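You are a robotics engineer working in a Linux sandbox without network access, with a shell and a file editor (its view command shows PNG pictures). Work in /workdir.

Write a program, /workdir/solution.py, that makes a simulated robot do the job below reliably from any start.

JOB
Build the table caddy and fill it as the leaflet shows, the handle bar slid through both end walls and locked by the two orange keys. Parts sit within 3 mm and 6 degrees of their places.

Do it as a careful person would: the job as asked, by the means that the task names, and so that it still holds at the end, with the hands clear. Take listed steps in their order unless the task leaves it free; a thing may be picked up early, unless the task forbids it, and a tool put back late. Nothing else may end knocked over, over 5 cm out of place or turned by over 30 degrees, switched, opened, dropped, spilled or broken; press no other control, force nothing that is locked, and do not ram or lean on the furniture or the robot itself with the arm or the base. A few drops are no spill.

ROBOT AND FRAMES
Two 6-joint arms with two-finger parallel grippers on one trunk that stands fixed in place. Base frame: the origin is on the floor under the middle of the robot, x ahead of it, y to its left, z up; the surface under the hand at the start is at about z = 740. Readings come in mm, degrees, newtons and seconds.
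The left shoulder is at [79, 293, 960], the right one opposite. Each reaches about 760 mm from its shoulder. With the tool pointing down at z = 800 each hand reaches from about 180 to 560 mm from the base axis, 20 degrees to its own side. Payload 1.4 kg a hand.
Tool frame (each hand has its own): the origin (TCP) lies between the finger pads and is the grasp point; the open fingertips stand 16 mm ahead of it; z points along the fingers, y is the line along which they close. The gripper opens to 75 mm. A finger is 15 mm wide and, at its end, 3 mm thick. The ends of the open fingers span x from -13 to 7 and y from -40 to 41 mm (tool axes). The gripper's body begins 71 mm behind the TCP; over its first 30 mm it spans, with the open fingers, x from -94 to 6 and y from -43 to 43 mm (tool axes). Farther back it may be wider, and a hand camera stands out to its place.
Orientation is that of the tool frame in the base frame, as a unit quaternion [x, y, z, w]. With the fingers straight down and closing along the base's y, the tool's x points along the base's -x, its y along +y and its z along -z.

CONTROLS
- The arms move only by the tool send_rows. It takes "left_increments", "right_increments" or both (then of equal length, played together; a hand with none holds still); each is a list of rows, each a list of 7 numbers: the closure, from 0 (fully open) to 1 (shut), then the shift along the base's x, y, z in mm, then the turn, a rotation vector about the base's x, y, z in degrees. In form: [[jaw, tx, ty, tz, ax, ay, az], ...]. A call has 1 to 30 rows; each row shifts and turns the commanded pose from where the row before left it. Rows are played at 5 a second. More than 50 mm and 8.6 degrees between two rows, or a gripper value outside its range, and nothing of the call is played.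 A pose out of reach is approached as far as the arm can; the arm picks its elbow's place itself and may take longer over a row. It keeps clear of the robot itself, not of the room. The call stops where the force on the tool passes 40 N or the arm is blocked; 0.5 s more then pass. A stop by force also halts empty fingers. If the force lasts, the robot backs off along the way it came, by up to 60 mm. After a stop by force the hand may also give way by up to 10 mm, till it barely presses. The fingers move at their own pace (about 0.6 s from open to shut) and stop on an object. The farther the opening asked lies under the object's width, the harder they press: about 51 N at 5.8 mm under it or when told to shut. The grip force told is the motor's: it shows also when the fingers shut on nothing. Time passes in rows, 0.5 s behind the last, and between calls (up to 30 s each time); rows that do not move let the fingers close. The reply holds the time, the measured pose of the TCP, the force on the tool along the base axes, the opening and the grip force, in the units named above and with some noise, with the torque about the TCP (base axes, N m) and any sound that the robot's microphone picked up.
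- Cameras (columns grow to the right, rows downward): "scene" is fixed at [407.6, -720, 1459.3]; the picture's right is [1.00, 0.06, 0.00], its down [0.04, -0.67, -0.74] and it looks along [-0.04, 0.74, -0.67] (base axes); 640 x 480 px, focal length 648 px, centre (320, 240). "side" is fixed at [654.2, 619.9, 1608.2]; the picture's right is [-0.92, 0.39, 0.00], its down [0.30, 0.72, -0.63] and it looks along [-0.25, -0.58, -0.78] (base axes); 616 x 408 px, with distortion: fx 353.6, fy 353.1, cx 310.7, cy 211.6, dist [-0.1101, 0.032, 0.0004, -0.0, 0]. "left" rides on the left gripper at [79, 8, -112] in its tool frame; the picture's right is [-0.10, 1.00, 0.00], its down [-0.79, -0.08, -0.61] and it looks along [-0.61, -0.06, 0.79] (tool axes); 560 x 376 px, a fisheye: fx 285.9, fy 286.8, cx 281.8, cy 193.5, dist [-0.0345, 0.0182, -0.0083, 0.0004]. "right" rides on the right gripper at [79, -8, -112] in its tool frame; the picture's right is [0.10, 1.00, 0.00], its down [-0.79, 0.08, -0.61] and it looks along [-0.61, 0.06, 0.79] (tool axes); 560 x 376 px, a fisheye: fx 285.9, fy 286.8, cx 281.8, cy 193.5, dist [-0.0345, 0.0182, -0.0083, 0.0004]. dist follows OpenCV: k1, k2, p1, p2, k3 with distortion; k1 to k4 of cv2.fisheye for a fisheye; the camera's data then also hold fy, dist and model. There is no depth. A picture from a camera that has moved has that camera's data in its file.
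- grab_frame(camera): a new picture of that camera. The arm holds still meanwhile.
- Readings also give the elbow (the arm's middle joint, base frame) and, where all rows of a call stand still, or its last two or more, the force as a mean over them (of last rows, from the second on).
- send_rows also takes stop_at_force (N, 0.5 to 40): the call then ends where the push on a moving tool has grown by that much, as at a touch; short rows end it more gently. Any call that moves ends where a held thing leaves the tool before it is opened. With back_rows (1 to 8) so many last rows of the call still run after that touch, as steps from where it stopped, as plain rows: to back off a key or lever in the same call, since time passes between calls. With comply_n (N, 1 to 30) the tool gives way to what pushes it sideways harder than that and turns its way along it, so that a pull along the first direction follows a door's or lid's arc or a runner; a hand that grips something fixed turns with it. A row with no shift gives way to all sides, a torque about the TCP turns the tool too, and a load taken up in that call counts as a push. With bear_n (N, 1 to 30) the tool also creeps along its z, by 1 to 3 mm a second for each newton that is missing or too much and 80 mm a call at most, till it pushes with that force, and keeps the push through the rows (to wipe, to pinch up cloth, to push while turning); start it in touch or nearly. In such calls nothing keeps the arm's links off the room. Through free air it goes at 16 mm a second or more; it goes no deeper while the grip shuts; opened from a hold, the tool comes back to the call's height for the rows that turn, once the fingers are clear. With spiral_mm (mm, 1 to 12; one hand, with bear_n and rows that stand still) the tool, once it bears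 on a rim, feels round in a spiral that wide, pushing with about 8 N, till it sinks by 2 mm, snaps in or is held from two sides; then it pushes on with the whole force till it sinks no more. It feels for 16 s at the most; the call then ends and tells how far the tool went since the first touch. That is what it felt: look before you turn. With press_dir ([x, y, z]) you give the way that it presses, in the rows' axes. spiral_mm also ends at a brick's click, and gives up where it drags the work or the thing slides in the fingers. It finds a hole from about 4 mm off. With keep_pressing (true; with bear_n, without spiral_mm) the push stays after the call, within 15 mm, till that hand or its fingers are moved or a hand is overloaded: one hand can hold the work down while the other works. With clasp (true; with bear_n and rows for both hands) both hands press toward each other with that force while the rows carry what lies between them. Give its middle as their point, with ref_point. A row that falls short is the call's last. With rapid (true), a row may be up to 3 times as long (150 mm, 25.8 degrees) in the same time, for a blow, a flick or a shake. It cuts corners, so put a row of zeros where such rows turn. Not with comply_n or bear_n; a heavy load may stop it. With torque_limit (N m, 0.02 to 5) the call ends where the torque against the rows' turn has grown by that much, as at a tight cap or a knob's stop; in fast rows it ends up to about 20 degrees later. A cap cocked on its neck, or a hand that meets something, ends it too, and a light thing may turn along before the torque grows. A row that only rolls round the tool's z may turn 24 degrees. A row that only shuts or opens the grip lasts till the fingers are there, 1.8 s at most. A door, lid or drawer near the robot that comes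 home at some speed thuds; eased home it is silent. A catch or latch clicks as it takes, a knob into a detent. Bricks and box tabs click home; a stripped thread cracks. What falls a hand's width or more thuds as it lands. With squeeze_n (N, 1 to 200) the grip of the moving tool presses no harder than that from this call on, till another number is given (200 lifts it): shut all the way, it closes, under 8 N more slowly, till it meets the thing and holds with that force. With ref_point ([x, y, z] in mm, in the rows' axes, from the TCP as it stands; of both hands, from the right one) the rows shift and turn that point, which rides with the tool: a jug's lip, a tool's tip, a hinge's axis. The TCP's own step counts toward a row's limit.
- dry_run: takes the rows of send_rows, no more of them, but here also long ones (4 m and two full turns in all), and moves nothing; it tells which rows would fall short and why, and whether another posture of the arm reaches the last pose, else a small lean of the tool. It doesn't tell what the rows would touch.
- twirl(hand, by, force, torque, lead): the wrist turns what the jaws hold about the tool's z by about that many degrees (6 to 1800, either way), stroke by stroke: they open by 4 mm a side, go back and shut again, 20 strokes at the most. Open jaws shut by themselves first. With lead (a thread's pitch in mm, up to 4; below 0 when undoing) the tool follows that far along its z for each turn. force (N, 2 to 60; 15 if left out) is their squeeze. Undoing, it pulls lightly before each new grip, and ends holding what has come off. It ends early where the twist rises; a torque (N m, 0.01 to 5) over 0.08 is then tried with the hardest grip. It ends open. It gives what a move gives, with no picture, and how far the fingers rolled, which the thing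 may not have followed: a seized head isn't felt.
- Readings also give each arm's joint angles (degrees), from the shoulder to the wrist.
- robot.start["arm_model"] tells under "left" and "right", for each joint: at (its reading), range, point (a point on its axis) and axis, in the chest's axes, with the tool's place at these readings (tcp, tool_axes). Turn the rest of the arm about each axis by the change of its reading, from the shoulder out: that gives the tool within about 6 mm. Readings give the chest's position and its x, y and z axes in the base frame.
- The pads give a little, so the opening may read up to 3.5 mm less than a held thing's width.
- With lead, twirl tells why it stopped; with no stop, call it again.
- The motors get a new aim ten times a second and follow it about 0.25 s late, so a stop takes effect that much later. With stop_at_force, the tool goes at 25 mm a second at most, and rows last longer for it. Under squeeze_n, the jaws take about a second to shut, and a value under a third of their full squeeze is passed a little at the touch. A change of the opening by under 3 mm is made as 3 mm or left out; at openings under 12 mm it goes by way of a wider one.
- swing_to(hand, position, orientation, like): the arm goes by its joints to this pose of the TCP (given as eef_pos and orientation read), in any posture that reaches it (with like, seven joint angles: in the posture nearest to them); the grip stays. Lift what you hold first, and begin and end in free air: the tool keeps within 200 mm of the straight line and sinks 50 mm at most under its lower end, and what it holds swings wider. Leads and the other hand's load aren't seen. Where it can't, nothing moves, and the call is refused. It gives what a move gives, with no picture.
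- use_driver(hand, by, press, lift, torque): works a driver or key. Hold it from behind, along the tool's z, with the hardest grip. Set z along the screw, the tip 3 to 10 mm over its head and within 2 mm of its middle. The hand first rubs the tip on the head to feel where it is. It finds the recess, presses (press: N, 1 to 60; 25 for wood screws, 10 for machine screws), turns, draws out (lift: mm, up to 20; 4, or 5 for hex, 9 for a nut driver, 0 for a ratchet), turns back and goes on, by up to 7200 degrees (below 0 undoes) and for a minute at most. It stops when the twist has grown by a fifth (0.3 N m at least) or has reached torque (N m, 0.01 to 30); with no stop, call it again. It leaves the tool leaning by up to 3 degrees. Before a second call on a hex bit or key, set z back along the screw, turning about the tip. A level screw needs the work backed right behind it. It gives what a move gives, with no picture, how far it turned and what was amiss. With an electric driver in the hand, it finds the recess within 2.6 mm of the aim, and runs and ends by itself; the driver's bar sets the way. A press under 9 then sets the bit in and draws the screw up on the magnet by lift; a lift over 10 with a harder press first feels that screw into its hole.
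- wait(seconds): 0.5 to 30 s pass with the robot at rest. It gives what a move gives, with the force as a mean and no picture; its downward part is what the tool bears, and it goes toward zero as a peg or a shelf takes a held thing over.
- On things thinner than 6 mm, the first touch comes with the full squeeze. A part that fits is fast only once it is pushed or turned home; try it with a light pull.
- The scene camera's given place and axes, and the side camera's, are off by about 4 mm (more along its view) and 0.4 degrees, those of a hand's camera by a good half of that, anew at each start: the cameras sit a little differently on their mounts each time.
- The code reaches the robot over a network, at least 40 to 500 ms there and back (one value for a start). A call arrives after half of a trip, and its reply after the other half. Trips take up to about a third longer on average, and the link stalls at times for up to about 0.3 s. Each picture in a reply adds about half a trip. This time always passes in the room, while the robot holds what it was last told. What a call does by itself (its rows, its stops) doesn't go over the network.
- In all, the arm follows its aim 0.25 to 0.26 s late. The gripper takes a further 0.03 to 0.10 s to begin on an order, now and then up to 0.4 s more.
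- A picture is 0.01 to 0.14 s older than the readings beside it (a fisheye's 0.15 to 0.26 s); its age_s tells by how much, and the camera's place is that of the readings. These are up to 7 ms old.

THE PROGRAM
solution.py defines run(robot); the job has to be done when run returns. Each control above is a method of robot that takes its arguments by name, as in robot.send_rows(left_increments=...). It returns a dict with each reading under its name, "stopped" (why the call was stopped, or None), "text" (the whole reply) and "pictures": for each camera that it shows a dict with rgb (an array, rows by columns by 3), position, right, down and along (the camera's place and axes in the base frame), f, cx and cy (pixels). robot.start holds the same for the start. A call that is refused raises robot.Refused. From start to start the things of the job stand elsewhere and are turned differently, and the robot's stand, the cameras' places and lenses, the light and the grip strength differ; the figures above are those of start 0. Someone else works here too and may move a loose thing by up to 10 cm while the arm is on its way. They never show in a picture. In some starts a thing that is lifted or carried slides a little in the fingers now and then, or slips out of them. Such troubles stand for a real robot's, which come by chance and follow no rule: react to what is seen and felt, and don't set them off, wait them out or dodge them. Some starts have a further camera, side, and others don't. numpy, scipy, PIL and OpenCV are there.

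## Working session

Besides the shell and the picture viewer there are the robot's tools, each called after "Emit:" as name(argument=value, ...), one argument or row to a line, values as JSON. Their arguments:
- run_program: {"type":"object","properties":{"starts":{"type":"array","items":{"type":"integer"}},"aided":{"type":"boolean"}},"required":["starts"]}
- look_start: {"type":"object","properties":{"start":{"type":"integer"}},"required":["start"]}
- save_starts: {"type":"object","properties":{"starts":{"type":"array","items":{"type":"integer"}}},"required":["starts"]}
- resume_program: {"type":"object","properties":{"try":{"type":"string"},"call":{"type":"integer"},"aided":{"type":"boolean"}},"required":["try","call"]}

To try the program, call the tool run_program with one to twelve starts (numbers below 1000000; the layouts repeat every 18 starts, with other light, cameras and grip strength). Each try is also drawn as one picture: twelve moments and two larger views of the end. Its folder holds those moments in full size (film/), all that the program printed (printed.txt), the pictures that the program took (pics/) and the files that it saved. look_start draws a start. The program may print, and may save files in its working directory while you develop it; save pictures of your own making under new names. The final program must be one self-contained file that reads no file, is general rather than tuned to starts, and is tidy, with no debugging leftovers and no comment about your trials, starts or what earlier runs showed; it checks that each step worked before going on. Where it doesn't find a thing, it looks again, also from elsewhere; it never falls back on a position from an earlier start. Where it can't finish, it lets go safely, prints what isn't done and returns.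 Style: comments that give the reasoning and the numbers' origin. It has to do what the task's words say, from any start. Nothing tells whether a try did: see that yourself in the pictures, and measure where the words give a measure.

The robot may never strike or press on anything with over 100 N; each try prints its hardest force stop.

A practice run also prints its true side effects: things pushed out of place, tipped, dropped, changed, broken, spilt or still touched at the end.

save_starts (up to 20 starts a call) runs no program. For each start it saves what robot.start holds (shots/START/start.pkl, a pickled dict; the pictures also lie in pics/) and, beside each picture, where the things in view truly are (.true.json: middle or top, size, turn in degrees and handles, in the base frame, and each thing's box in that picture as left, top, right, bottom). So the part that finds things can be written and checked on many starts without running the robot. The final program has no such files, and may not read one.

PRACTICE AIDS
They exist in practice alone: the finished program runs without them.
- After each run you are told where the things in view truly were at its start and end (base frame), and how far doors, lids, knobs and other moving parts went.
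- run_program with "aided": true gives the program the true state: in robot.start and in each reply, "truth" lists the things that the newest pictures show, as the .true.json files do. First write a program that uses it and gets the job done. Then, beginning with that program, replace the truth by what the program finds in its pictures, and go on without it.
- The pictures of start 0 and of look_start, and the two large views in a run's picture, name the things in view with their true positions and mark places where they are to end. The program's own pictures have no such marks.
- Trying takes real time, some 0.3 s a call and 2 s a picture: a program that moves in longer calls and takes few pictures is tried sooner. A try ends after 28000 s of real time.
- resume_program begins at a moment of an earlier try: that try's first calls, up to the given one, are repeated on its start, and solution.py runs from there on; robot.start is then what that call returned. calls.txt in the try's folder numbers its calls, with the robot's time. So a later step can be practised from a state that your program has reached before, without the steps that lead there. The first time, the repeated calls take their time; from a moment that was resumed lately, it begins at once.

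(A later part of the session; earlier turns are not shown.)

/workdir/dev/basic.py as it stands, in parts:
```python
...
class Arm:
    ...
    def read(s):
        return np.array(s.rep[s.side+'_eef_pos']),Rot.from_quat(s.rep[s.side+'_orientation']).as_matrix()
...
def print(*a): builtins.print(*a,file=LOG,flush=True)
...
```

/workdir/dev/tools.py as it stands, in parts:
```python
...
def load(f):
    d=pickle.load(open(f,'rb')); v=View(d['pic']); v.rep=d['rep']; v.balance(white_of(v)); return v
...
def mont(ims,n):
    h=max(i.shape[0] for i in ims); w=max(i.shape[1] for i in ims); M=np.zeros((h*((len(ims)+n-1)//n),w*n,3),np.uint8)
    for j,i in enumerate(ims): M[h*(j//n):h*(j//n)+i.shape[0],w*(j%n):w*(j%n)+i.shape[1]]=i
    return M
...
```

```bash
cd /workdir; cat dev/s20_view.py dev/s30_chain.py dev/tools.py
```

```text
from s10_shapes import *

# ---------------------------------------------------------------- pictures and edges


def soft(value, none, full):
    return np.clip((value - none) / (full - none), 0, 1)


class View:
    """One picture with its lens, and how well each pixel matches each paint."""

    def __init__(self, picture):
        self.told = pose(picture["position"], Rotation.from_matrix(
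            np.c_[picture["right"], picture["down"], picture["along"]]).as_matrix())
        self.pose = self.told
        self.focal = np.array([picture["f"], picture.get("fy", picture["f"])], float)
        self.centre = np.array([picture["cx"], picture["cy"]], float)
        self.dist = np.r_[picture.get("dist", []), np.zeros(5)][:5]
        self.fisheye = picture.get("model") == "fisheye"
        self.raw = np.asarray(picture["rgb"])[..., :3].astype(np.float32)
        self.size = np.array(self.raw.shape[1::-1])

    def pixels(self, points):
        p = (np.asarray(points, float) - self.pose[:3, 3]) @ self.pose[:3, :3]
        k = self.dist
        if self.fisheye:
            radius = np.hypot(p[..., 0], p[..., 1]) + 1e-9
            angle = np.arctan2(radius, p[..., 2])
            a2 = np.minimum(angle, 1.3) ** 2
            flat = p[..., :2] * (angle * (1 + a2 * (k[0] + a2 * (k[1] + a2 * (k[2] + a2 * k[3])))) / radius)[..., None]
        else:
            flat = p[..., :2] / np.maximum(p[..., 2:], 1e-3)
            r2 = np.minimum(np.sum(flat ** 2, -1, keepdims=True), 1.5)
            flat = flat * (1 + r2 * (k[0] + r2 * (k[1] + r2 * k[4])))
        return flat * self.focal + self.centre

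    def rays(self, pixels):
        flat = (np.asarray(pixels, float) - self.centre) / self.focal
        seen = np.linalg.norm(flat, axis=-1, keepdims=True) + 1e-9
        a, k = seen, self.dist
        for _ in range(5):
            a2 = a * a
            a = seen / (1 + a2 * (k[0] + a2 * (k[1] + a2 * ((k[2] + a2 * k[3]) if self.fisheye else k[4]))))
        angle = a if self.fisheye else np.arctan(a)
        return np.concatenate([flat / seen * np.sin(angle), np.cos(angle)], -1) @ self.pose[:3, :3].T

    def inside(self, pixels, margin=4):
        # a fisheye's picture ends in a circle of about 300 px
        return (np.all((pixels > margin) & (pixels < self.size - 1 - margin), -1)
                & (np.linalg.norm(pixels - self.centre, axis=-1) < (290 if self.fisheye else 1e4)))

    def balance(self, white):
        """Judge the colours against `white`, the colour of the lit table top."""
        self.white = white
        image = self.raw / np.float32(white)
        self.light = image ** 2
        red, green, blue = cv2.split(image)
        self.signs = np.stack([green - red, red - blue, (red + green + blue) / 3])
        red, green, blue = cv2.split(cv2.GaussianBlur(image, (0, 0), 0.6) + 0.02)
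        self.warm, self.cool, self.bright = warm, cool, bright = np.log(red / green), np.log(blue / green), green
        self.match = np.zeros((HIDDEN + 1,) + green.shape, np.float32)
        self.match[GREEN] = soft(warm, -0.1, -0.3)
        self.match[WOOD] = soft(cool, -0.2, -0.35) * soft(warm, -0.05, 0.05) * soft(warm, 0.5, 0.35) * soft(bright, 0.1, 0.18)
        self.match[ORANGE] = soft(cool, -0.3, -0.5) * soft(warm, 0.3, 0.45) * soft(bright, 0.06, 0.12)
        self.match[GREY] = (soft(np.abs(warm), 0.25, 0.15) * soft(np.abs(cool), 0.25, 0.15)
                            * soft(bright, 0.12, 0.2) * soft(bright, 0.75, 0.6))
        self.match[CUT] = soft(bright, 0.36, 0.24) * soft(warm, -0.2, -0.05)

    def lookup(self, maps, which, pixels):
        cell = np.int32(np.clip(pixels + 0.5, 0, self.size - 1))
        return maps[which, cell[..., 1], cell[..., 0]]

    def cast(self, bodies, rays):
        """Distance and paint of the nearest body along each ray."""
        far, paint = np.full(len(rays), np.inf), np.zeros(len(rays), int)
        for shape, place in bodies:
            back = inv(place @ shape.axes)
            distance, colour = shape.cast(put(back, self.pose[:3, 3]), rays @ back[:3, :3].T)
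            nearer = distance < far
            far[nearer], paint[nearer] = distance[nearer], colour[nearer]
        return far, paint

    def edges(self, bodies):
        """The edge points that should show: body, place, direction (its own paint on a known side), paint, sign."""
        eye, found = self.pose[:3, 3], []
        for index, (shape, place) in enumerate(bodies):
            if shape.marks is None:
                continue
            frame, marks = place @ shape.axes, shape.marks
            sight = unit(put(inv(frame), eye) - marks[:, :3])
            face, flank = np.sum(sight * marks[:, 6:9], 1), np.sum(sight * marks[:, 9:12], 1)
            corner = marks[:, 12] == CUT
            shown = np.where(corner, face * flank < 0, (face > 0) | (flank > 0))
            paint = np.where(face > 0, marks[:, 12], CUT)
            # a step from the edge onto the face that shows
            inward = -np.where((face > 0)[:, None], marks[:, 9:12], marks[:, 6:9])
            found.append(np.c_[np.full(len(marks), index), put(frame, marks[:, :3]), marks[:, 3:6] @ frame[:3, :3].T,
                               inward @ frame[:3, :3].T, paint, marks[:, 13]][shown])
        found = np.vstack(found)
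        found = found[self.inside(self.pixels(found[:, 1:4]))]
        points = found[:, 1:4]
        at = self.pixels(points)
        along = self.pixels(points + found[:, 4:7]) - at
        normal = unit(np.c_[along[:, 1], -along[:, 0]])
        flip = -np.sign(np.sum(normal * (self.pixels(points + 0.1 * found[:, 7:10]) - at), 1))
        normal *= flip[:, None]
        probes = at + np.array([-0.4, -1.8, 0.6, 1.8])[:, None, None] * normal
        far, paints = (a.reshape(4, -1) for a in self.cast(bodies, self.rays(probes.reshape(-1, 2))))
        paint, distance = found[:, 10].astype(int), np.linalg.norm(points - eye, axis=1)
        clear = ((np.abs(far[0] - distance) < 6) & (paints[0] == paint) & (paints[1] == paint) & (far[2] > distance - 3)
                 & (np.linalg.norm(along, axis=1) > 0.25) & np.all((paints[2:] != paint) & (paints[2:] != HIDDEN), 0))
        # Which of the three signs (green, yellow, light) falls across the edge. The first two are
        # nil for both the cut edges and the table, so a thin strip of cut edge doesn't mislead them.
        sign = np.select([paint == GREEN, (paint == WOOD) | (paint == ORANGE)], [0, 1], 2)
        sense = np.where((paint == CUT) | ((paint == GREY) & (paints[3] == NOTHING)), -1.0, 1.0)
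        clear &= (sign < 2) | ((paints[2] == paints[3]) & np.isin(paints[3], (NOTHING, CUT)))
        return dict(body=found[clear, 0].astype(int), point=points[clear], along=found[clear, 4:7] * flip[clear, None],
                    paint=paint[clear], sign=sign[clear], sense=sense[clear], side=found[clear, 11].astype(int))

    def normals(self, points, along):
        at = self.pixels(points)
        step = self.pixels(points + along) - at
        return at, unit(np.c_[step[:, 1], -step[:, 0]])

    def seek(self, edges, points, along, reach):
        """Search across each edge, `reach` px either way: its pixel, normal, offset found and trust (0..1)."""
        at, normal = self.normals(points, along)
        steps = np.arange(-np.ceil(reach) - 2, np.ceil(reach) + 2.1, 0.5)
        line = np.float32(at[:, None] + steps[:, None] * normal[:, None])
        sideways = np.float32(np.c_[normal[:, 1], -normal[:, 0]])[:, None]
        profile = np.zeros(line.shape[:2], np.float32)
        for sign in np.unique(edges["sign"]):
            rows = edges["sign"] == sign
            for side in (-0.8, 0, 0.8):   # three lines side by side, against the grain of the picture
                profile[rows] += cv2.remap(self.signs[sign], line[rows] + side * sideways[rows], None, cv2.INTER_LINEAR,
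                                           borderMode=cv2.BORDER_REPLICATE) / 3
        fall = (profile[:, 2:-6] + profile[:, 3:-5] - profile[:, 5:-3] - profile[:, 6:-2]) / 2 * edges["sense"][:, None]
        match = self.lookup(self.match, edges["paint"][:, None], line)
        inner = np.maximum(match[:, 1:-7], match[:, :-8])
        outer = np.minimum(match[:, 7:-1], match[:, 8:])
        trust = inner * (1 - 0.8 * outer) * soft(fall, 0.008, 0.04)
        trust[:, 1:-1] *= (fall[:, 1:-1] >= fall[:, :-2]) & (fall[:, 1:-1] > fall[:, 2:])
        trust[:, [0, -1]] = 0
        steps = steps[4:-4]
        best = np.clip(np.argmax(trust * np.sqrt(np.abs(fall)) * np.exp(-(steps / reach) ** 2), 1), 1, len(steps) - 2)
        rows = np.arange(len(at))
        before, peak, after = fall[rows, best - 1], fall[rows, best], fall[rows, best + 1]
        offset = steps[best] + 0.25 * np.clip((after - before) / np.maximum(2 * peak - before - after, 1e-6), -1, 1)
        offset += self._halfway(at + offset[:, None] * normal, normal, edges["sign"] < 2)
        return at, normal, offset, trust[rows, best] * self.inside(at + offset[:, None] * normal, 2)

    def _halfway(self, at, normal, coloured):
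        """Where the light is half the inner colour: a lens blurs linear light, which makes bright things look larger."""
        line = np.float32(at[:, None] + np.arange(-2.5, 2.6, 0.5)[:, None] * normal[:, None])
        sideways = np.float32(np.c_[normal[:, 1], -normal[:, 0]])[:, None]
        light = sum(cv2.remap(self.light, line + side * sideways, None, cv2.INTER_LINEAR, borderMode=cv2.BORDER_REPLICATE)
                    for side in (-0.8, 0, 0.8))
        inner, outer = light[:, :2].mean(1), light[:, -2:].mean(1)
        share = np.sum(inner * outer, 1) / (np.sum(outer ** 2, 1) + 0.1 * np.sum(inner ** 2, 1) + 1e-9)
        key = inner - np.where(coloured, share, 1)[:, None] * outer
        part = np.sum((light[:, 2:-2] - outer[:, None]) * key[:, None], 2) / (np.sum((inner - outer) * key, 1)[:, None] + 1e-9)
        return np.clip((np.clip(part, 0, 1).sum(1) - 3.5) * 0.5, -0.8, 0.8)

    def slopes(self, points, normal):
        """How far each point moves along its normal (px) for a twist of its body."""
        at = self.pixels(points)
        push = np.stack([np.sum((self.pixels(points + 0.1 * axis) - at) * normal, 1) for axis in (X, Y, Z)], 1) / 0.1
        return np.c_[push, np.cross(points, push)]

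    def slide(self, edges, reach, rolls=(0,), scales=(1,)):
        """The shift, roll and scale in the picture at which most edges have their paint inside and not outside."""
        pick = np.unique(np.int32(np.linspace(0, len(edges["paint"]) - 1, 250)))
        at, normal = self.normals(edges["point"][pick], edges["along"][pick])
        paint, middle = edges["paint"][pick], at.mean(0)
        span = np.arange(-reach, reach + 0.1, 2.0)
        shifts = np.float32(np.stack(np.meshgrid(span, span), -1).reshape(-1, 1, 2))
        best = (-np.inf,)
        for roll in rolls:
            for scale in scales:
                r = rot(Z, roll)[:2, :2]
                moved = np.float32(middle + scale * (at - middle) @ r.T) + shifts
                out = np.float32(2.5 * normal @ r.T)
                score = np.mean(self.lookup(self.match, paint, moved - out) * (1 - self.lookup(self.match, paint, moved + out)), 1)
                i = np.argmax(score - 0.02 * np.linalg.norm(shifts[:, 0], axis=1) / reach)
                if score[i] > best[0]:
                    best = (score[i], pick, moved[i])
        return best
from s20_view import *

# ---------------------------------------------------------------- the arms' geometry

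JOINTS = [0, 1, 3, 4, 5, 6]   # the third of the seven readings belongs to no joint


class Chain:
    """An arm as a turning plane with three pitch joints, a side joint and a roll; solved in closed form.

    Its six angles (degrees) are: the plane's azimuth; the upper arm's pitch from straight up; the
    elbow's bend; the wrist's bend; the lean out of the plane; the roll about the tool's z."""

    def __init__(self, model, chest):
        point, axis = np.array(model["point"])[JOINTS] + chest, np.array(model["axis"])[JOINTS]
        tool = pose(np.array(model["tcp"]) + chest, Rotation.from_matrix(np.array(model["tool_axes"]).T).as_matrix())
        wrist = point[5] + axis[5] * ((point[4] - point[5]) @ axis[5])   # where the last two axes meet
        self.root = np.r_[point[0, :2], point[1, 2]]
        self.offset = np.linalg.norm(point[1] - self.root)
        self.links = np.linalg.norm([point[2] - point[1], point[3] - point[2], wrist - point[3]], axis=1)
        self.wrist = put(inv(tool), wrist)
        now = self.solve(tool)
        signs = np.sign(np.sum(axis * self.place(now)[2], 1))
        self.limits = np.sort(now[:, None] + signs[:, None] * (
            np.array(model["range"])[JOINTS] - np.array(model["at"])[JOINTS, None]), 1)
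        self.limits[2, 0] = 0   # the elbow doesn't pass through straight

    def place(self, q):
        """Tool poses, and a point and the axis of each joint, for one or many sets of angles."""
        q = np.radians(q)[..., None]
        out = np.cos(q[..., 0, :]) * X + np.sin(q[..., 0, :]) * Y
        across = np.cos(q[..., 0, :]) * Y - np.sin(q[..., 0, :]) * X
        points, pitch = [self.root + 0 * out, self.root + self.offset * out], 0
        for i in range(3):
            pitch = pitch + q[..., 1 + i, :]
            ahead = np.sin(pitch) * out + np.cos(pitch) * Z
            points.append(points[-1] + self.links[i] * ahead)
        x0 = np.cos(pitch) * out - np.sin(pitch) * Z
        z = np.cos(q[..., 4, :]) * ahead - np.sin(q[..., 4, :]) * across
        y0 = np.cos(q[..., 4, :]) * across + np.sin(q[..., 4, :]) * ahead
        cosine, sine = np.cos(q[..., 5, :]), np.sin(q[..., 5, :])
        tool = np.zeros(out.shape[:-1] + (4, 4))
        tool[..., :3, :3] = np.stack([cosine * x0 + sine * y0, cosine * y0 - sine * x0, z], -1)
        tool[..., :3, 3], tool[..., 3, 3] = points[-1] - tool[..., :3, :3] @ self.wrist, 1
        return tool, np.stack(points + points[-1:], -2), np.stack([Z + 0 * out, across, across, across, x0, z], -2)

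    def solve(self, tool):
        """Angles for one or many tool poses. Past full reach the elbow's bend comes out negative."""
        wrist = tool[..., :3, 3] + tool[..., :3, :3] @ self.wrist - self.root
        azimuth = np.arctan2(wrist[..., 1], wrist[..., 0])
        cosine, sine = np.cos(azimuth)[..., None], np.sin(azimuth)[..., None]
        out, across, z = cosine * X + sine * Y, cosine * Y - sine * X, tool[..., :3, 2]
        pitch = np.pi - np.arctan2(np.sum(z * out, -1), -z[..., 2])
        lean = -np.arcsin(np.clip(np.sum(z * across, -1), -1, 1))
        x0 = np.cos(pitch)[..., None] * out - np.sin(pitch)[..., None] * Z
        roll = np.arctan2(-np.sum(x0 * tool[..., :3, 1], -1), np.sum(x0 * tool[..., :3, 0], -1))
        a, b, c = self.links
        far = np.hypot(wrist[..., 0], wrist[..., 1]) - self.offset - c * np.sin(pitch)
        high = wrist[..., 2] - c * np.cos(pitch)
        bend = (far ** 2 + high ** 2 - a * a - b * b) / (2 * a * b)
        elbow = np.arccos(np.clip(bend, -1, 1))
        shoulder = np.arctan2(far, high) - np.arctan2(b * np.sin(elbow), a + b * np.cos(elbow))
        return np.degrees(np.stack([azimuth, shoulder, elbow - np.maximum(bend - 1, 0), pitch - shoulder - elbow, lean, roll], -1))

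    def twists(self, q):
        """Columns: how the hand moves for one degree of each joint."""
        _, points, axes = self.place(q)
        return np.radians(np.vstack([np.cross(points, axes).T, axes.T]))

    def loads(self, q):
        """Torque (N m) of the arm's own weight on each joint; the masses (kg) are estimates."""
        tool, points, axes = self.place(q)
        hand = tool[..., :3, 3] + tool[..., :3, :3] @ np.array([-44.0, 0, -130])
        masses = [(1.2, points[..., 1:3, :].mean(-2), 1), (1.0, points[..., 2:4, :].mean(-2), 2), (0.4, points[..., 3, :], 3), (0.9, hand, 5)]
        lever = np.cross(Z, axes)
        return sum(-9.8e-3 * mass * np.sum((at[..., None, :] - points) * lever, -1) * (np.arange(6) <= last) for mass, at, last in masses)


def read_pose(reply, side):
    return pose(reply[side + "_eef_pos"], Rotation.from_quat(reply[side + "_orientation"]).as_matrix())


def row_between(a, b, closure):
    return [float(closure)] + np.concatenate(gap(a, b)).tolist()
"""dev only: free-camera fits and drawing"""
import pickle
from s20_view import *
def save(f,im): cv2.imwrite(f,np.ascontiguousarray(np.uint8(np.clip(im,0,255))[...,::-1]))
def white_of(v):
    px=v.raw[::4,::4].reshape(-1,3); l=px.mean(1); sat=(px.max(1)-px.min(1))/(px.max(1)+1)
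    ok=(l>np.percentile(l,60))&(px.max(1)<250); s=sat[ok]; p=px[ok][s<=np.percentile(s,40)]
    return np.median(p,0)
def load(f):
    d=pickle.load(open(f,'rb')); v=View(d['pic']); v.rep=d['rep']; v.balance(white_of(v)); return v
def tw(six):
    return pose(six[:3],turn(six[3:]))
def free_fit(v,bodies,coarse=40,sig=(30,6),rolls=(-6,-3,0,3,6),scales=(.94,1,1.06),reaches=(8,5,3,2,2)):
    T0=v.pose.copy(); x=np.zeros(6); Pi=np.diag(1/np.array([sig[0]]*3+[sig[1]]*3)**2)
    if coarse:
        e=v.edges(bodies); sc,pick,goal=v.slide(e,coarse,rolls,scales); P=e['point'][pick]
        for it in range(4):
            at=v.pixels(P); Jm=-np.vstack([v.slopes(P,np.tile(n,(len(P),1))) for n in np.eye(2)])@twists(v.pose); r=(goal-at).T.ravel()
            x+=np.linalg.solve(Jm.T@Jm/400+Pi,Jm.T@r/400-Pi@x); v.pose=T0@nudge(x)
    for reach in reaches:
        e=v.edges(bodies); at,n,off,w=v.seek(e,e['point'],e['along'],reach); goal=at+off[:,None]*n
        for it in range(4):
            r=np.sum((goal-v.pixels(e['point']))*n,1); ww=w/(1+(r/(0.25*reach))**2)/0.25
            Jm=-v.slopes(e['point'],n)@twists(v.pose)
            H=Jm.T@(Jm*ww[:,None])+Pi; x+=np.linalg.solve(H,Jm.T@(ww*r)-Pi@x); v.pose=T0@nudge(x)
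    e['r']=np.sum((goal-v.pixels(e['point']))*n,1); e['w']=w; e['n']=n; e['cov']=np.linalg.inv(H); return e
def draw(v,bodies,e=None,s=2,crop=None,rot180=True,lines=True):
    im=cv2.resize(np.uint8(255*(v.raw/255)**.8),None,fx=s,fy=s,interpolation=cv2.INTER_CUBIC)
    def P(p): return tuple(np.int32(np.round(((p+.5)*s-.5)*16)).tolist())
    for sh,pl in bodies:
        if sh.marks is None and lines:
            h=ConvexHull(sh.corners); px=v.pixels(put(pl,np.array([a+(b-a)*t for sx in h.simplices for a,b in zip(sh.corners[sx],sh.corners[np.roll(sx,1)]) for t in np.linspace(0,1,8)])))
            if np.abs(px).max()<3000: cv2.polylines(im,[cv2.convexHull(np.int32(px*s))],True,(0,160,255),1)
    if e is None: e=v.edges(bodies)
    at=v.pixels(e['point'])
    for i,p in enumerate(at):
        c=(255,0,255) if 'r' not in e else (255,0,0) if e['w'][i]<.3 else (0,255,255) if abs(e['r'][i])<.7 else (255,0,255)
        cv2.circle(im,P(p),12,c,-1,cv2.LINE_AA,4)
        if 'r' in e and e['w'][i]>=.3 and abs(e['r'][i])>=.7: cv2.line(im,P(p),P(p+e['n'][i]*e['r'][i]),c,1,cv2.LINE_AA,4)
    if rot180: im=np.ascontiguousarray(im[::-1,::-1])
    if crop: im=im[crop[1]*s:crop[3]*s,crop[0]*s:crop[2]*s]
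    return im
def mont(ims,n):
    h=max(i.shape[0] for i in ims); w=max(i.shape[1] for i in ims); M=np.zeros((h*((len(ims)+n-1)//n),w*n,3),np.uint8)
    for j,i in enumerate(ims): M[h*(j//n):h*(j//n)+i.shape[0],w*(j%n):w*(j%n)+i.shape[1]]=i
    return M
def rectify(v,T,ru,rv_,s=6):
    U,V=np.meshgrid(np.arange(ru[0],ru[1],1/s),np.arange(rv_[1],rv_[0],-1/s))
    uv=np.float32(v.pixels(put(T,np.stack([U,V,0*U],-1))))
    im=np.uint8(255*np.clip(cv2.remap(v.raw,uv,None,cv2.INTER_CUBIC)/255,0,1)**.75)
    for a in range(int(np.ceil(ru[0]/5))*5,int(ru[1]),5):
        x=int(round((a-ru[0])*s))
        if a%10==0: cv2.putText(im,str(a),(x-8,12),0,0.4,(255,0,255),1)
        for b in range(int(np.ceil(rv_[0]/5))*5,int(rv_[1]),5):
            y=int(round((rv_[1]-b)*s)); cv2.circle(im,(x,y),1 if a%10==0 and b%10==0 else 0,(0,255,255),-1)
    for b in range(int(np.ceil(rv_[0]/10))*10,int(rv_[1]),10):
        y=int(round((rv_[1]-b)*s)); cv2.putText(im,str(b),(2,y+4),0,0.4,(255,0,255),1)
    return im
```

```bash
cd /workdir; ls tmp shots/0 shots/0/pics runs/007_start4 | head -150; cat tmp/cal3.py tmp/cal1.py; cat solution.py; cat dev/basic.py
```

```text
runs/007_start4:
calls.txt
film
film.png
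fits.pk
left00.pkl
left01.pkl
left02.pkl
left03.pkl
left04.pkl
left05.pkl
left06.pkl
left07.pkl
left08.pkl
left09.pkl
left10.pkl
left11.pkl
left12.pkl
left13.pkl
left14.pkl
left15.pkl
left16.pkl
left17.pkl
left18.pkl
left19.pkl
left20.pkl
left21.pkl
left21h00.pkl
left21h01.pkl
left21h02.pkl
left21h03.pkl
left21h04.pkl
left21h05.pkl
left21h06.pkl
left21h07.pkl
left21h08.pkl
left21h09.pkl
left21h10.pkl
left21h11.pkl
log.txt
meta.pkl
pics
printed.txt
right00.pkl
right01.pkl
right02.pkl
right03.pkl
right04.pkl
right05.pkl
right06.pkl
right07.pkl
right08.pkl
right09.pkl
right10.pkl
right11.pkl
right12.pkl
right13.pkl
right14.pkl
right15.pkl
right16.pkl
right17.pkl
right18.pkl
right19.pkl
right20.pkl
right21.pkl
right21h00.pkl
right21h01.pkl
right21h02.pkl
right21h03.pkl
right21h04.pkl
right21h05.pkl
right21h06.pkl
right21h07.pkl
right21h08.pkl
right21h09.pkl
right21h10.pkl
right21h11.pkl
solution.py

shots/0:
pics
start.pkl

shots/0/pics:
000_left.json
000_left.png
000_left.true.json
000_right.json
000_right.png
000_right.true.json
000_scene.json
000_scene.png
000_scene.true.json
000_side.json
000_side.png
000_side.true.json

tmp:
a.png
cal1.py
cal2.py
cal3.py
ctl.py
f1.py
f2.py
g1.py
geo.pkl
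geo.py
m.py
mont.py
o1
o2
pk.py
scenes0.png
scenes1.png
import sys,glob; sys.path.insert(0,'dev')
from tools import *
from kin import Kin
from scipy.optimize import least_squares
np.set_printoptions(precision=2,suppress=True,linewidth=190)
def lever(k,q):
    p,R,P,A=k.fk(q,True); com=p+R@np.array([-44,0,-130.])
    # masses: forearm middle, wrist, hand
    pts=[(P[1]+P[2])/2,(P[2]+P[3])/2,P[3],com]; m=[1.2,1.0,.4,.9]; first=[1,2,3,5]
    t=np.zeros(6)
    for x,mm,f in zip(pts,m,first):
        for j in range(f+1): t[j]+=A[j]@np.cross(x-P[j],[0,0,-9.8e-3*mm])
    return t
def model(k,o,x,mode):
    q=o['q']; dq=x[:6].copy(); i=12
    if 'g' in mode: dq[1:5]+=x[i:i+4]*o['tau'][1:5]; i+=4
    if 's' in mode: dq+=x[i:i+6]*(q-o['qm'])/57.3; i+=6
    if 'b' in mode: dq[1:5]+=x[i:i+4]*np.tanh(o['tau'][1:5]/.05); i+=4
    if 'h' in mode: dq+=x[i:i+6]*o['dir']; i+=6
    p,R=k.fk(q+dq); p0,R0=o['fk']; T=pose(p,R)@inv(pose(p0,R0))@o['told']@nudge(x[6:12])
    if 'w' in mode:
        c=T@inv(o['told'])@o['tool']; T=pose(c[:3,3])@nudge(np.r_[0,0,0,x[-3:]])@pose(-c[:3,3])@T
    if 'r' in mode: T=pose(k.pt[0])@nudge(x[i:i+6])@pose(-k.pt[0])@T; i+=6
    return T
for mode in sys.argv[1].split(','):
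  print(mode)
  for D in sys.argv[2:]:
    dx,dy,st=pickle.load(open(D+'/meta.pkl','rb')); out=pickle.load(open(D+'/fits.pk','rb'))
    for side in ['left','right']:
        k=Kin(st,side); O=[o for o in out if o['side']==side]
        O.sort(key=lambda o:(int(o['name'][len(side):][:2]),'h' not in o['name'][5:],o['name']))
        prev=O[0]['q']; dr=np.zeros(6)
        for o in O:
            o['tau']=lever(k,o['q']); o['fk']=k.fk(o['q']); o['qm']=np.array([0,20,95,60,90,0]); d=o['q']-prev; dr=np.where(abs(d)>1,np.sign(d),dr); o['dir']=dr; prev=o['q']
            o['W']=np.linalg.cholesky(np.linalg.inv(o['cov']*4+np.diag([.3]*3+[.1]*3)**2)).T
        O=[o for o in O if 'h' not in o['name'][5:] or int(o['name'][-2:])%3==0]
        sig=[3]*6+([20]*3+[5]*3 if 'M' in mode else [2.5]*3+[.3]*3)+([2]*4 if 'g' in mode else [])+([2]*6 if 's' in mode else [])+([1]*4 if 'b' in mode else [])+([1]*6 if 'h' in mode else [])+([25]*3+[1e-3 if 'f' in mode else 1]*3 if 'r' in mode else [])
        sig=np.array(sig+([4]*3 if 'w' in mode else []),float)
        def err(x,o,at=np.eye(4)):
            d=inv(model(k,o,x,mode)@at)@o['true']@at; return np.r_[d[:3,3],np.degrees(rotvec(d[:3,:3]))]
        s=least_squares(lambda x:np.r_[np.concatenate([o['W']@err(x,o) for o in O]),x/sig],0*sig,method='lm')
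        E=np.array([err(s.x,o,inv(o['told'])@o['tool']) for o in O])
        print(D[-1],side[0],round(s.cost),'rms',np.sqrt((E**2).mean(0)),s.x[:6],s.x[6:12],s.x[12:])
import sys,glob; sys.path.insert(0,'dev')
from tools import *
def world(dx,dy):
    l=lambda x,y,z: level(x+dx,y+dy,z,-90)
    return dict(left=[(SIDE_WALL,l(425,250,758)),(DIVIDER,l(470,250,758)),(SIDE_WALL,l(515,250,758)),(LEFT_RACK,l(470,250,758))],
     right=[(CROSS,l(425,-155,746)),(END_WALL,l(470,-155,746)),(END_WALL,l(515,-155,746)),(RIGHT_RACK,l(470,-155,758)),(KEY,l(363,-295,764)),(KEY,l(407,-295,764)),(KEY_BLOCK,l(385,-295,764))])
if __name__=='__main__':
  for D in sys.argv[1:]:
    dx,dy,st=pickle.load(open(D+'/meta.pkl','rb')); W=world(dx,dy); out=[]
    for f in sorted(glob.glob(D+'/[lr]*.pkl')):
        side='left' if '/left' in f else 'right'
        v=load(f); T=pose(v.rep[side+'_eef_pos'],Rotation.from_quat(v.rep[side+'_orientation']).as_matrix())
        B=W['left']+W['right']+hand_bodies(T,v.rep[side+'_gripper_width'])
        e=free_fit(v,B,coarse=40,rolls=(-6,-3,0,3,6)); q=np.mean((e['w']>.3)&(abs(e['r'])<.7))
        out.append(dict(name=f.split('/')[-1][:-4],side=side,q=np.array(v.rep[side+'_joint angles'])[[0,1,3,4,5,6]],tool=T,told=v.told,true=v.pose,cov=e['cov'],quality=q))
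    print(D,np.round(sorted(o['quality'] for o in out),2)[[0,1,2,3,5,10,30,60]])
    pickle.dump(out,open(D+'/fits.pk','wb'))
import sys,pickle,time; sys.path.insert(0,'/workdir/dev')
from s30_chain import *
def run(robot):
    side='right'; ch=Chain(robot.start['arm_model'][side],robot.start['chest position'])
    S=dict(c=ch.solve(read_pose(robot.start,side))); LOG=[]
    def play(qs,tag):
        T=ch.place(np.array([S['c']]+list(qs)))[0]
        rep=robot.send_rows(right_increments=[row_between(a,b,0) for a,b in zip(T[:-1],T[1:])]); S['c']=np.array(qs[-1])
        q=ch.solve(read_pose(rep,side)); LOG.append(dict(tag=tag,c=S['c'].copy(),q=q,F=rep[side+'_contact_force'],M=rep[side+'_moment'],t=rep['t'])); return q
    def go(q,tag,n=None,tail=2):
        n=n or int(np.abs(q-S['c']).max()/3.5+1); return play([S['c']+(q-S['c'])*(i+1)/n for i in range(n)]+[q]*tail,tag)
    rng=np.random.default_rng(0); t0=time.time()
    for P in [pose((300,-100,930),rot(Z,30)@DOWN),pose((400,0,950),rot(Z,45)@rot(Y,-30)@DOWN)]:
        q0=ch.solve(P); go(q0,'go')
        for k in range(3):
            for s in (1,-1):
                go(q0+s*2*np.array([1,1,-1,-1,1,1]),'far')
                go(q0,'plain')
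                for w in range(2): play([q0]*5,'wait')
                for name,hold,n in [('d1',1,16),('d2',2,12)]:
                    go(q0+s*2*np.array([1,1,-1,-1,1,1]),'far')
                    amp=np.array([.45,.8,1.0,1.4,1.0,1.3])*np.array([1,1,-1,-1,1,1])*(1.5 if hold==1 else 1)
                    qs=[q0]+[q0+amp*(-1)**i*(1-i/n) for i in range(n) for _ in range(hold)]+[q0]*2
                    play(qs,name)
                q0=q0+rng.normal(0,.5,6)
        for i in range(14): go(q0+np.array([1,1,-1,-1,1,1])*.15*(i+1),'up',1,0)
        for i in range(14): go(q0+np.array([1,1,-1,-1,1,1])*.15*(13-i),'dn',1,0)
    pickle.dump(LOG,open('ctl.pk','wb')); print(time.time()-t0)
from kin import *
class Arm:
    def __init__(s,robot,side):
        s.r=robot; s.side=side; s.jaw=0; s.k=Kin(robot.start,side); s.rep=robot.start
        s.p=np.array(robot.start[side+'_eef_pos'],float); s.R=Rot.from_quat(robot.start[side+'_orientation']).as_matrix()
    def read(s):
        return np.array(s.rep[s.side+'_eef_pos']),Rot.from_quat(s.rep[s.side+'_orientation']).as_matrix()
    def q(s): return np.array(s.rep[s.side+'_joint angles'])[J]
    def go(s,p,R=None,step=30,tail=0,quiet=False,**kw):
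        R=s.R if R is None else R
        p=np.array(p,float); d=p-s.p; v=np.degrees(lg(R@s.R.T))
        n=int(max(1,np.ceil(np.linalg.norm(d)/step),np.ceil(np.linalg.norm(v)/6)))
        rows=[[s.jaw,*(d/n),*(v/n)]]*n+[[s.jaw,0,0,0,0,0,0]]*tail
        while rows:
            rep=s.r.send_rows(**{s.side+'_increments':[list(map(float,x)) for x in rows[:30]]},**kw); rows=rows[30:]
        s.p=p; s.R=R; s.rep=rep
        pm,Rm=s.read()
        if not quiet:
            print(s.side,p.round(1),'err',(pm-p).round(1),np.degrees(lg(Rm@R.T)).round(1),'F',rep[s.side+'_contact_force'],'w',rep[s.side+'_gripper_width'],rep['stopped'],rep['t'],'dq',(s.q()-s.k.ik(p,R,s.q(),0)[0]).round(1),[k+str(rep[k]) for k in rep if 'reach' in k or 'sound' in k or 'heard' in k])
        return rep
    def grip(s,w,**kw):
        s.jaw=float(np.clip(1-w/75,0,1)); return s.go(s.p,tail=3,**kw)
import builtins
LOG=open('log.txt','a')
def print(*a): builtins.print(*a,file=LOG,flush=True)
def campose(pic): return np.array(pic['position']),Rot.from_matrix(np.c_[pic['right'],pic['down'],pic['along']]).as_matrix()
def mount(start,side):
    pic=start['pictures'][side] if 'pictures' in start else start[side]
    c,Rc=campose(pic); p=np.array(start[side+'_eef_pos']); R=Rot.from_quat(start[side+'_orientation']).as_matrix()
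    return R.T@(c-p),R.T@Rc
def view(target,az,lean,dist,off=18):
    """tool pose that has target `off` degrees above the picture's middle"""
    R=rz(az)@ry(-lean)@DOWN
    a=np.radians(37.6-off); d=R@np.array([-np.sin(a),0,np.cos(a)])
    c=np.array(target)-dist*d
    return c-R@np.array([79,0,-112.]),R
def snap(robot,a,cam,tag):
    g=robot.grab_frame(camera=cam)
    pickle.dump(dict(pic=g['pictures'][cam],rep={k:v for k,v in a.rep.items() if k!='pictures'}),open(tag+'.pkl','wb'))
```

View /workdir/start0/pics/000_scene.png

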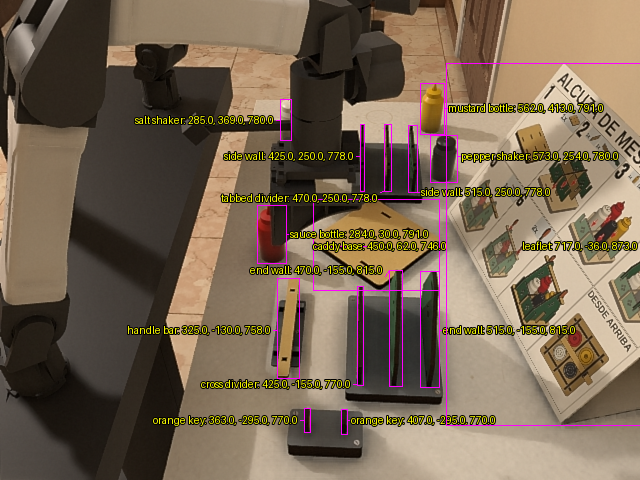

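View /workdir/start0/pics/000_side.png

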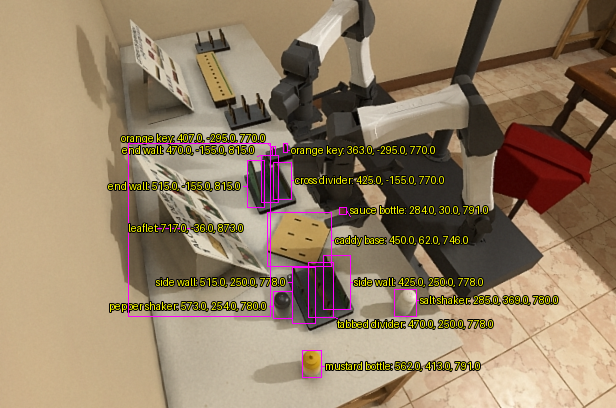

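```bash
cd /workdir; export OMP_NUM_THREADS=1; cat > tmp/lay.py <<'E'
import json,glob
for s in range(18):
    T={}
    for f in glob.glob(f'shots/{s}/pics/*.true.json'):
        d=json.load(open(f))
        L=d if isinstance(d,list) else d.get('things',d)
        for t in L:
            T.setdefault(t['name'],{})[tuple(t.get('centre',t.get('middle')))]=t
    print(s,len(glob.glob(f'shots/{s}/pics/*.png')),'; '.join(f"{n.split()[0][:4]} {[int(v) for v in list(T[n])[0]][:2]} {list(T[n].values())[0].get('yaw')}" for n in ['caddy base','sauce bottle','mustard bottle','salt shaker','pepper shaker','handle bar','leaflet'] if n in T), sorted(set(T)-{'caddy base','sauce bottle','mustard bottle','salt shaker','pepper shaker','handle bar','leaflet','side wall','end wall','orange key','cross divider','tabbed divider'}))
print(open('shots/0/pics/000_scene.true.json').read()[:3000])
E
python tmp/lay.py
```

```text
0 4 cadd [450, 62] 137.0; sauc [284, 30] 45.0; must [562, 413] -79.0; salt [285, 369] -113.0; pepp [573, 254] -10.0; hand [325, -130] -90.0; leaf [717, -36] -75.0 []
1 4 cadd [362, -34] -75.0; sauc [509, 34] -64.0; must [360, 403] 55.0; salt [587, -56] -56.0; pepp [324, 263] -170.0; hand [376, -175] -92.0 ['red letter i', 'red letter v']
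2 4 cadd [353, 31] 130.0; sauc [357, 231] 12.0; must [398, 323] -6.0; salt [546, 405] 41.0; pepp [622, 245] 137.0; hand [375, -130] -90.0; leaf [708, -44] -83.0 []
3 4 cadd [480, 111] -34.0; sauc [628, 473] -154.0; must [433, 304] -62.0; salt [653, 84] 158.0; pepp [417, 509] 44.0; hand [425, -80] -90.0 ['red letter s', 'red letter v']
4 4 cadd [339, 6] 180.0; sauc [256, 274] 112.0; must [429, 376] -60.0; salt [255, 154] 157.0; pepp [354, 388] 112.0; hand [325, -180] -90.0; leaf [723, 84] -96.0 []
5 4 cadd [488, 89] 88.0; sauc [323, 79] -144.0; must [345, 312] 62.0; salt [319, 196] 36.0; pepp [288, 388] 34.0; hand [325, -80] -90.0 ['red letter i', 'red letter v']
6 4 cadd [347, -86] 24.0; sauc [297, 112] 7.0; must [519, 315] 80.0; salt [371, 67] 128.0; pepp [361, 362] -102.0; hand [375, -230] -90.0; leaf [748, -121] -76.0 []
7 4 cadd [470, 97] 106.0; sauc [316, 140] -169.0; must [288, 359] -95.0; salt [269, 480] 68.0; pepp [566, 234] 6.0; hand [325, -80] -90.0 ['red letter i', 'red letter v']
8 4 cadd [330, 71] 79.0; sauc [578, 211] -166.0; must [408, 428] 128.0; salt [267, 507] -7.0; pepp [284, 322] 141.0; hand [325, -80] -90.0 ['red letter v']
9 4 cadd [610, 126] 176.0; sauc [601, 472] -4.0; must [375, 263] 79.0; salt [379, 106] -147.0; pepp [418, 403] 128.0; hand [375, -80] -90.0 ['red letter s', 'red letter v']
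10 4 cadd [297, 120] 24.0; sauc [441, 68] -76.0; must [350, 343] 119.0; salt [493, 164] -96.0; pepp [269, 263] 23.0; hand [325, -80] -90.0 ['red letter i', 'red letter v']
11 4 cadd [536, 42] -117.0; sauc [373, 208] 72.0; must [590, 423] 29.0; salt [619, 349] -76.0; pepp [331, 7] 62.0; hand [375, -130] -90.0 ['red letter s', 'red letter v']
12 4 cadd [493, 153] -16.0; sauc [346, 424] -8.0; must [325, 529] 93.0; salt [632, 394] 161.0; pepp [428, 298] -34.0; hand [375, -30] -90.0 []
13 4 cadd [450, 30] 6.0; sauc [354, 351] 100.0; must [512, 343] -125.0; salt [571, -22] -178.0; pepp [435, 237] -85.0; hand [425, -180] -90.0 []
14 4 cadd [297, 129] -124.0; sauc [603, 307] 140.0; must [523, 331] 29.0; salt [548, -85] -11.0; pepp [371, 352] -83.0; hand [325, -230] -90.0 ['red letter i', 'red letter v']
15 4 cadd [476, 126] 90.0; sauc [322, 206] -138.0; must [422, 512] 60.0; salt [627, 224] -158.0; pepp [473, 430] 121.0; hand [375, -80] -90.0 ['red letter s', 'red letter v']
16 4 cadd [370, 70] -174.0; sauc [351, 392] 55.0; must [500, 499] 3.0; salt [248, -100] -163.0; pepp [246, 223] 130.0; hand [325, -80] -90.0 ['red letter i', 'red letter v']
17 4 cadd [442, 91] 120.0; sauc [353, 328] 92.0; must [341, 414] 169.0; salt [615, 116] 86.0; pepp [502, 500] -168.0; hand [425, -80] -90.0 ['red letter s', 'red letter v']
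{"time_s": 0.0, "things": [{"name": "caddy base", "centre": [450.0, 62.0, 746.0], "size": [150.0, 150.0, 12.0], "yaw": 137.0, "tilt": 0, "foot_top_z": [740.0, 752.0], "box": [313, 199, 439, 290]}, {"name": "side wall", "centre": [425.0, 250.0, 778.0], "size": [140.0, 6.0, 57.0], "yaw": -90.0, "tilt": 0, "foot_top_z": [749.0, 806.0], "box": [360, 124, 364, 191]}, {"name": "side wall", "centre": [515.0, 250.0, 778.0], "size": [140.0, 6.0, 57.0], "yaw": -90.0, "tilt": 0, "foot_top_z": [749.0, 806.0], "box": [408, 125, 417, 192]}, {"name": "tabbed divider", "centre": [470.0, 250.0, 778.0], "size": [140.0, 6.0, 57.0], "yaw": -90.0, "tilt": 0, "foot_top_z": [749.0, 806.0], "box": [384, 124, 391, 191]}, {"name": "cross divider", "centre": [425.0, -155.0, 770.0], "size": [140.0, 6.0, 48.0], "yaw": -90.0, "tilt": 0, "foot_top_z": [746.0, 794.0], "box": [357, 286, 363, 385]}, {"name": "end wall", "centre": [470.0, -155.0, 815.0], "size": [140.0, 6.0, 138.0], "yaw": -90.0, "tilt": 0, "foot_top_z": [746.0, 884.0], "box": [389, 270, 402, 386]}, {"name": "end wall", "centre": [515.0, -155.0, 815.0], "size": [140.0, 6.0, 138.0], "yaw": -90.0, "tilt": 0, "foot_top_z": [746.0, 884.0], "box": [420, 271, 439, 387]}, {"name": "handle bar", "centre": [325.0, -130.0, 758.0], "size": [178.0, 16.0, 6.0], "yaw": -90.0, "tilt": 0, "foot_top_z": [755.0, 761.0], "box": [277, 278, 299, 378]}, {"name": "orange key", "centre": [363.0, -295.0, 770.0], "size": [20.0, 6.0, 47.0], "yaw": -90.0, "tilt": 0, "foot_top_z": [747.0, 794.0], "box": [304, 408, 310, 432]}, {"name": "orange key", "centre": [407.0, -295.0, 770.0], "size": [20.0, 6.0, 47.0], "yaw": -90.0, "tilt": 0, "foot_top_z": [747.0, 794.0], "box": [341, 409, 347, 434]}, {"name": "salt shaker", "centre": [285.0, 369.0, 780.0], "size": [42.0, 42.0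, 81.0], "yaw": -113.0, "tilt": 0, "foot_top_z": [740.0, 821.0], "box": [280, 99, 291, 140]}, {"name": "pepper shaker", "centre": [573.0, 254.0, 780.0], "size": [42.0, 42.0, 81.0], "yaw": -10.0, "tilt": 0, "foot_top_z": [740.0, 821.0], "box": [430, 135, 457, 182]}, {"name": "sauce bottle", "centre": [284.0, 30.0, 791.0], "size": [42.0, 42.0, 102.0], "yaw": 45.0, "tilt": 0, "foot_top_z": [740.0, 842.0], "box": [257, 205, 286, 263]}, {"name": "mustard bottle", "centre": [562.0, 413.0, 791.0], "size": [42.0, 42.0, 102.0], "yaw": -79.0, "tilt": 0, "foot_top_z": [740.0, 842.0], "box": [420, 83, 444, 134]}, {"name": "leaflet", "centre": [717.0, -36.0, 873.0], "size": [420.0, 193.0, 265.0], "yaw": -75.0, "tilt": 0, "foot_top_z": [740.0, 1005.0], "box": [446, 63, 640, 425]}]}
```

View /workdir/tmp/scenes0.png

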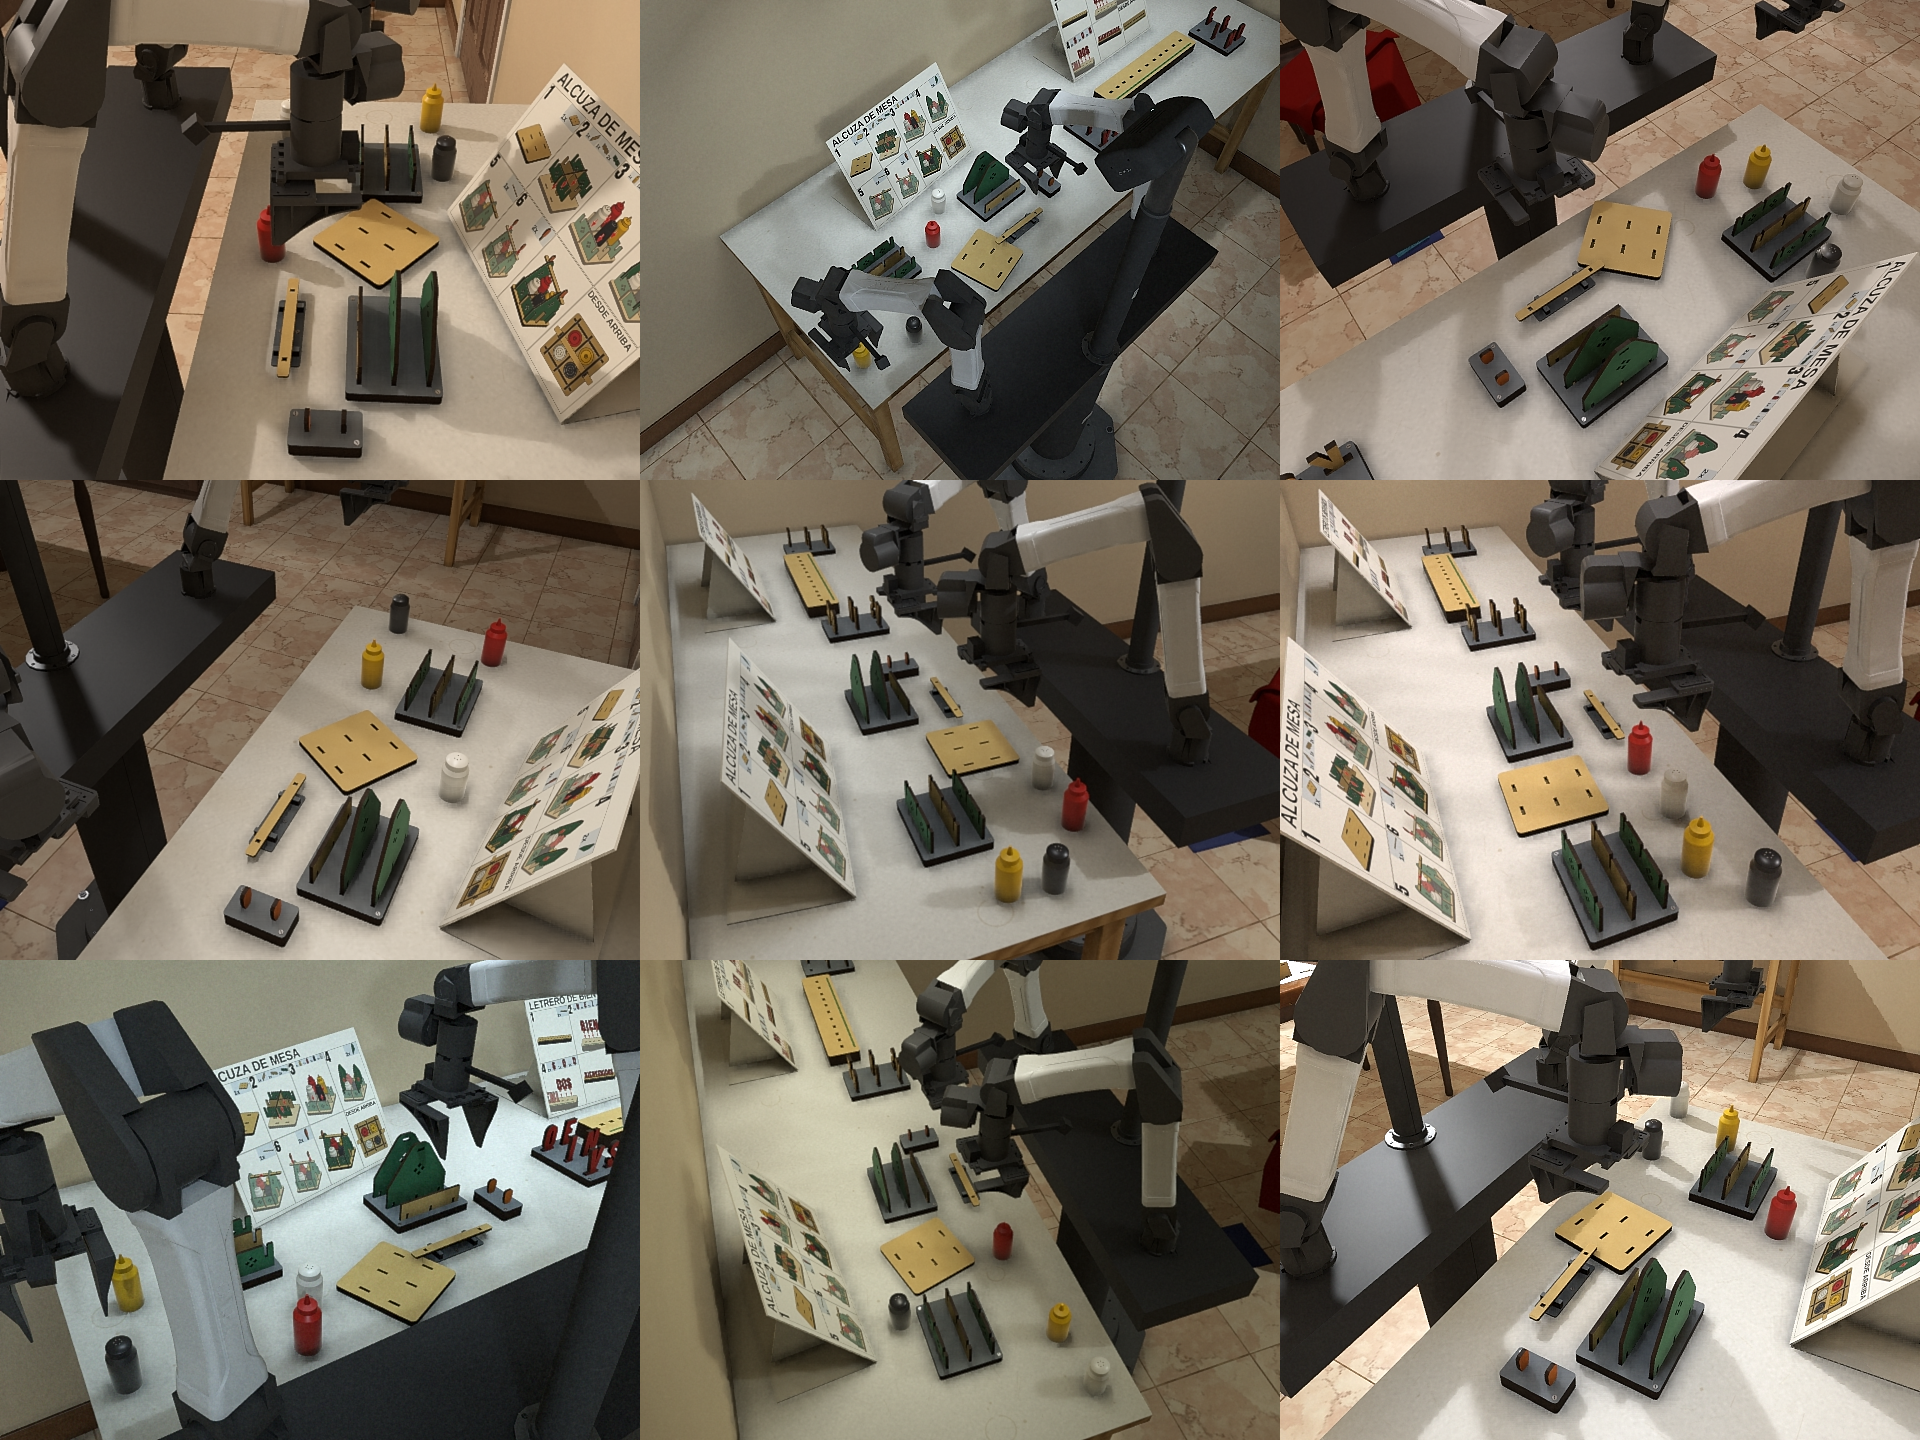

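```bash
cd /workdir; export OMP_NUM_THREADS=1; ls pics start0/pics runs/003_start0/pics | head -40; cat > tmp/leaf.py <<'E'
import cv2,numpy as np,glob,sys
sys.path.insert(0,'dev')
from tools import mont
ref=cv2.imread('shots/1/pics/000_scene.png')
# corners of the sheet in start 1
src=np.float32([[190,143],[298,62],[332,158],[226,230]])
big=cv2.resize(ref[40:250,170:350],None,fx=5,fy=5,interpolation=cv2.INTER_CUBIC); cv2.imwrite('tmp/a.png',big)
E
python tmp/leaf.py; python - <<'E'
import glob,cv2,sys
sys.path.insert(0,'/workdir/dev')
from tools import mont
fs=[f'/workdir/shots/{s}/pics/000_scene.png' for s in range(9,18)]
cv2.imwrite('/workdir/tmp/b.png',mont([cv2.imread(f) for f in fs],3))
E
```

```text
pics:

runs/003_start0/pics:
000_left.json
000_left.png
000_right.json
000_right.png
000_scene.json
000_scene.png
000_side.json
000_side.png
003_right.json
003_right.png
006_right.json
006_right.png
008_right.json
008_right.png
010_right.json
010_right.png
013_right.json
013_right.png
015_right.json
015_right.png
018_right.json
018_right.png
020_right.json
020_right.png
022_right.json
022_right.png

start0/pics:
000_left.json
000_left.png
000_right.json
000_right.png
000_scene.json
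000_scene.png
000_side.json
000_side.png
```

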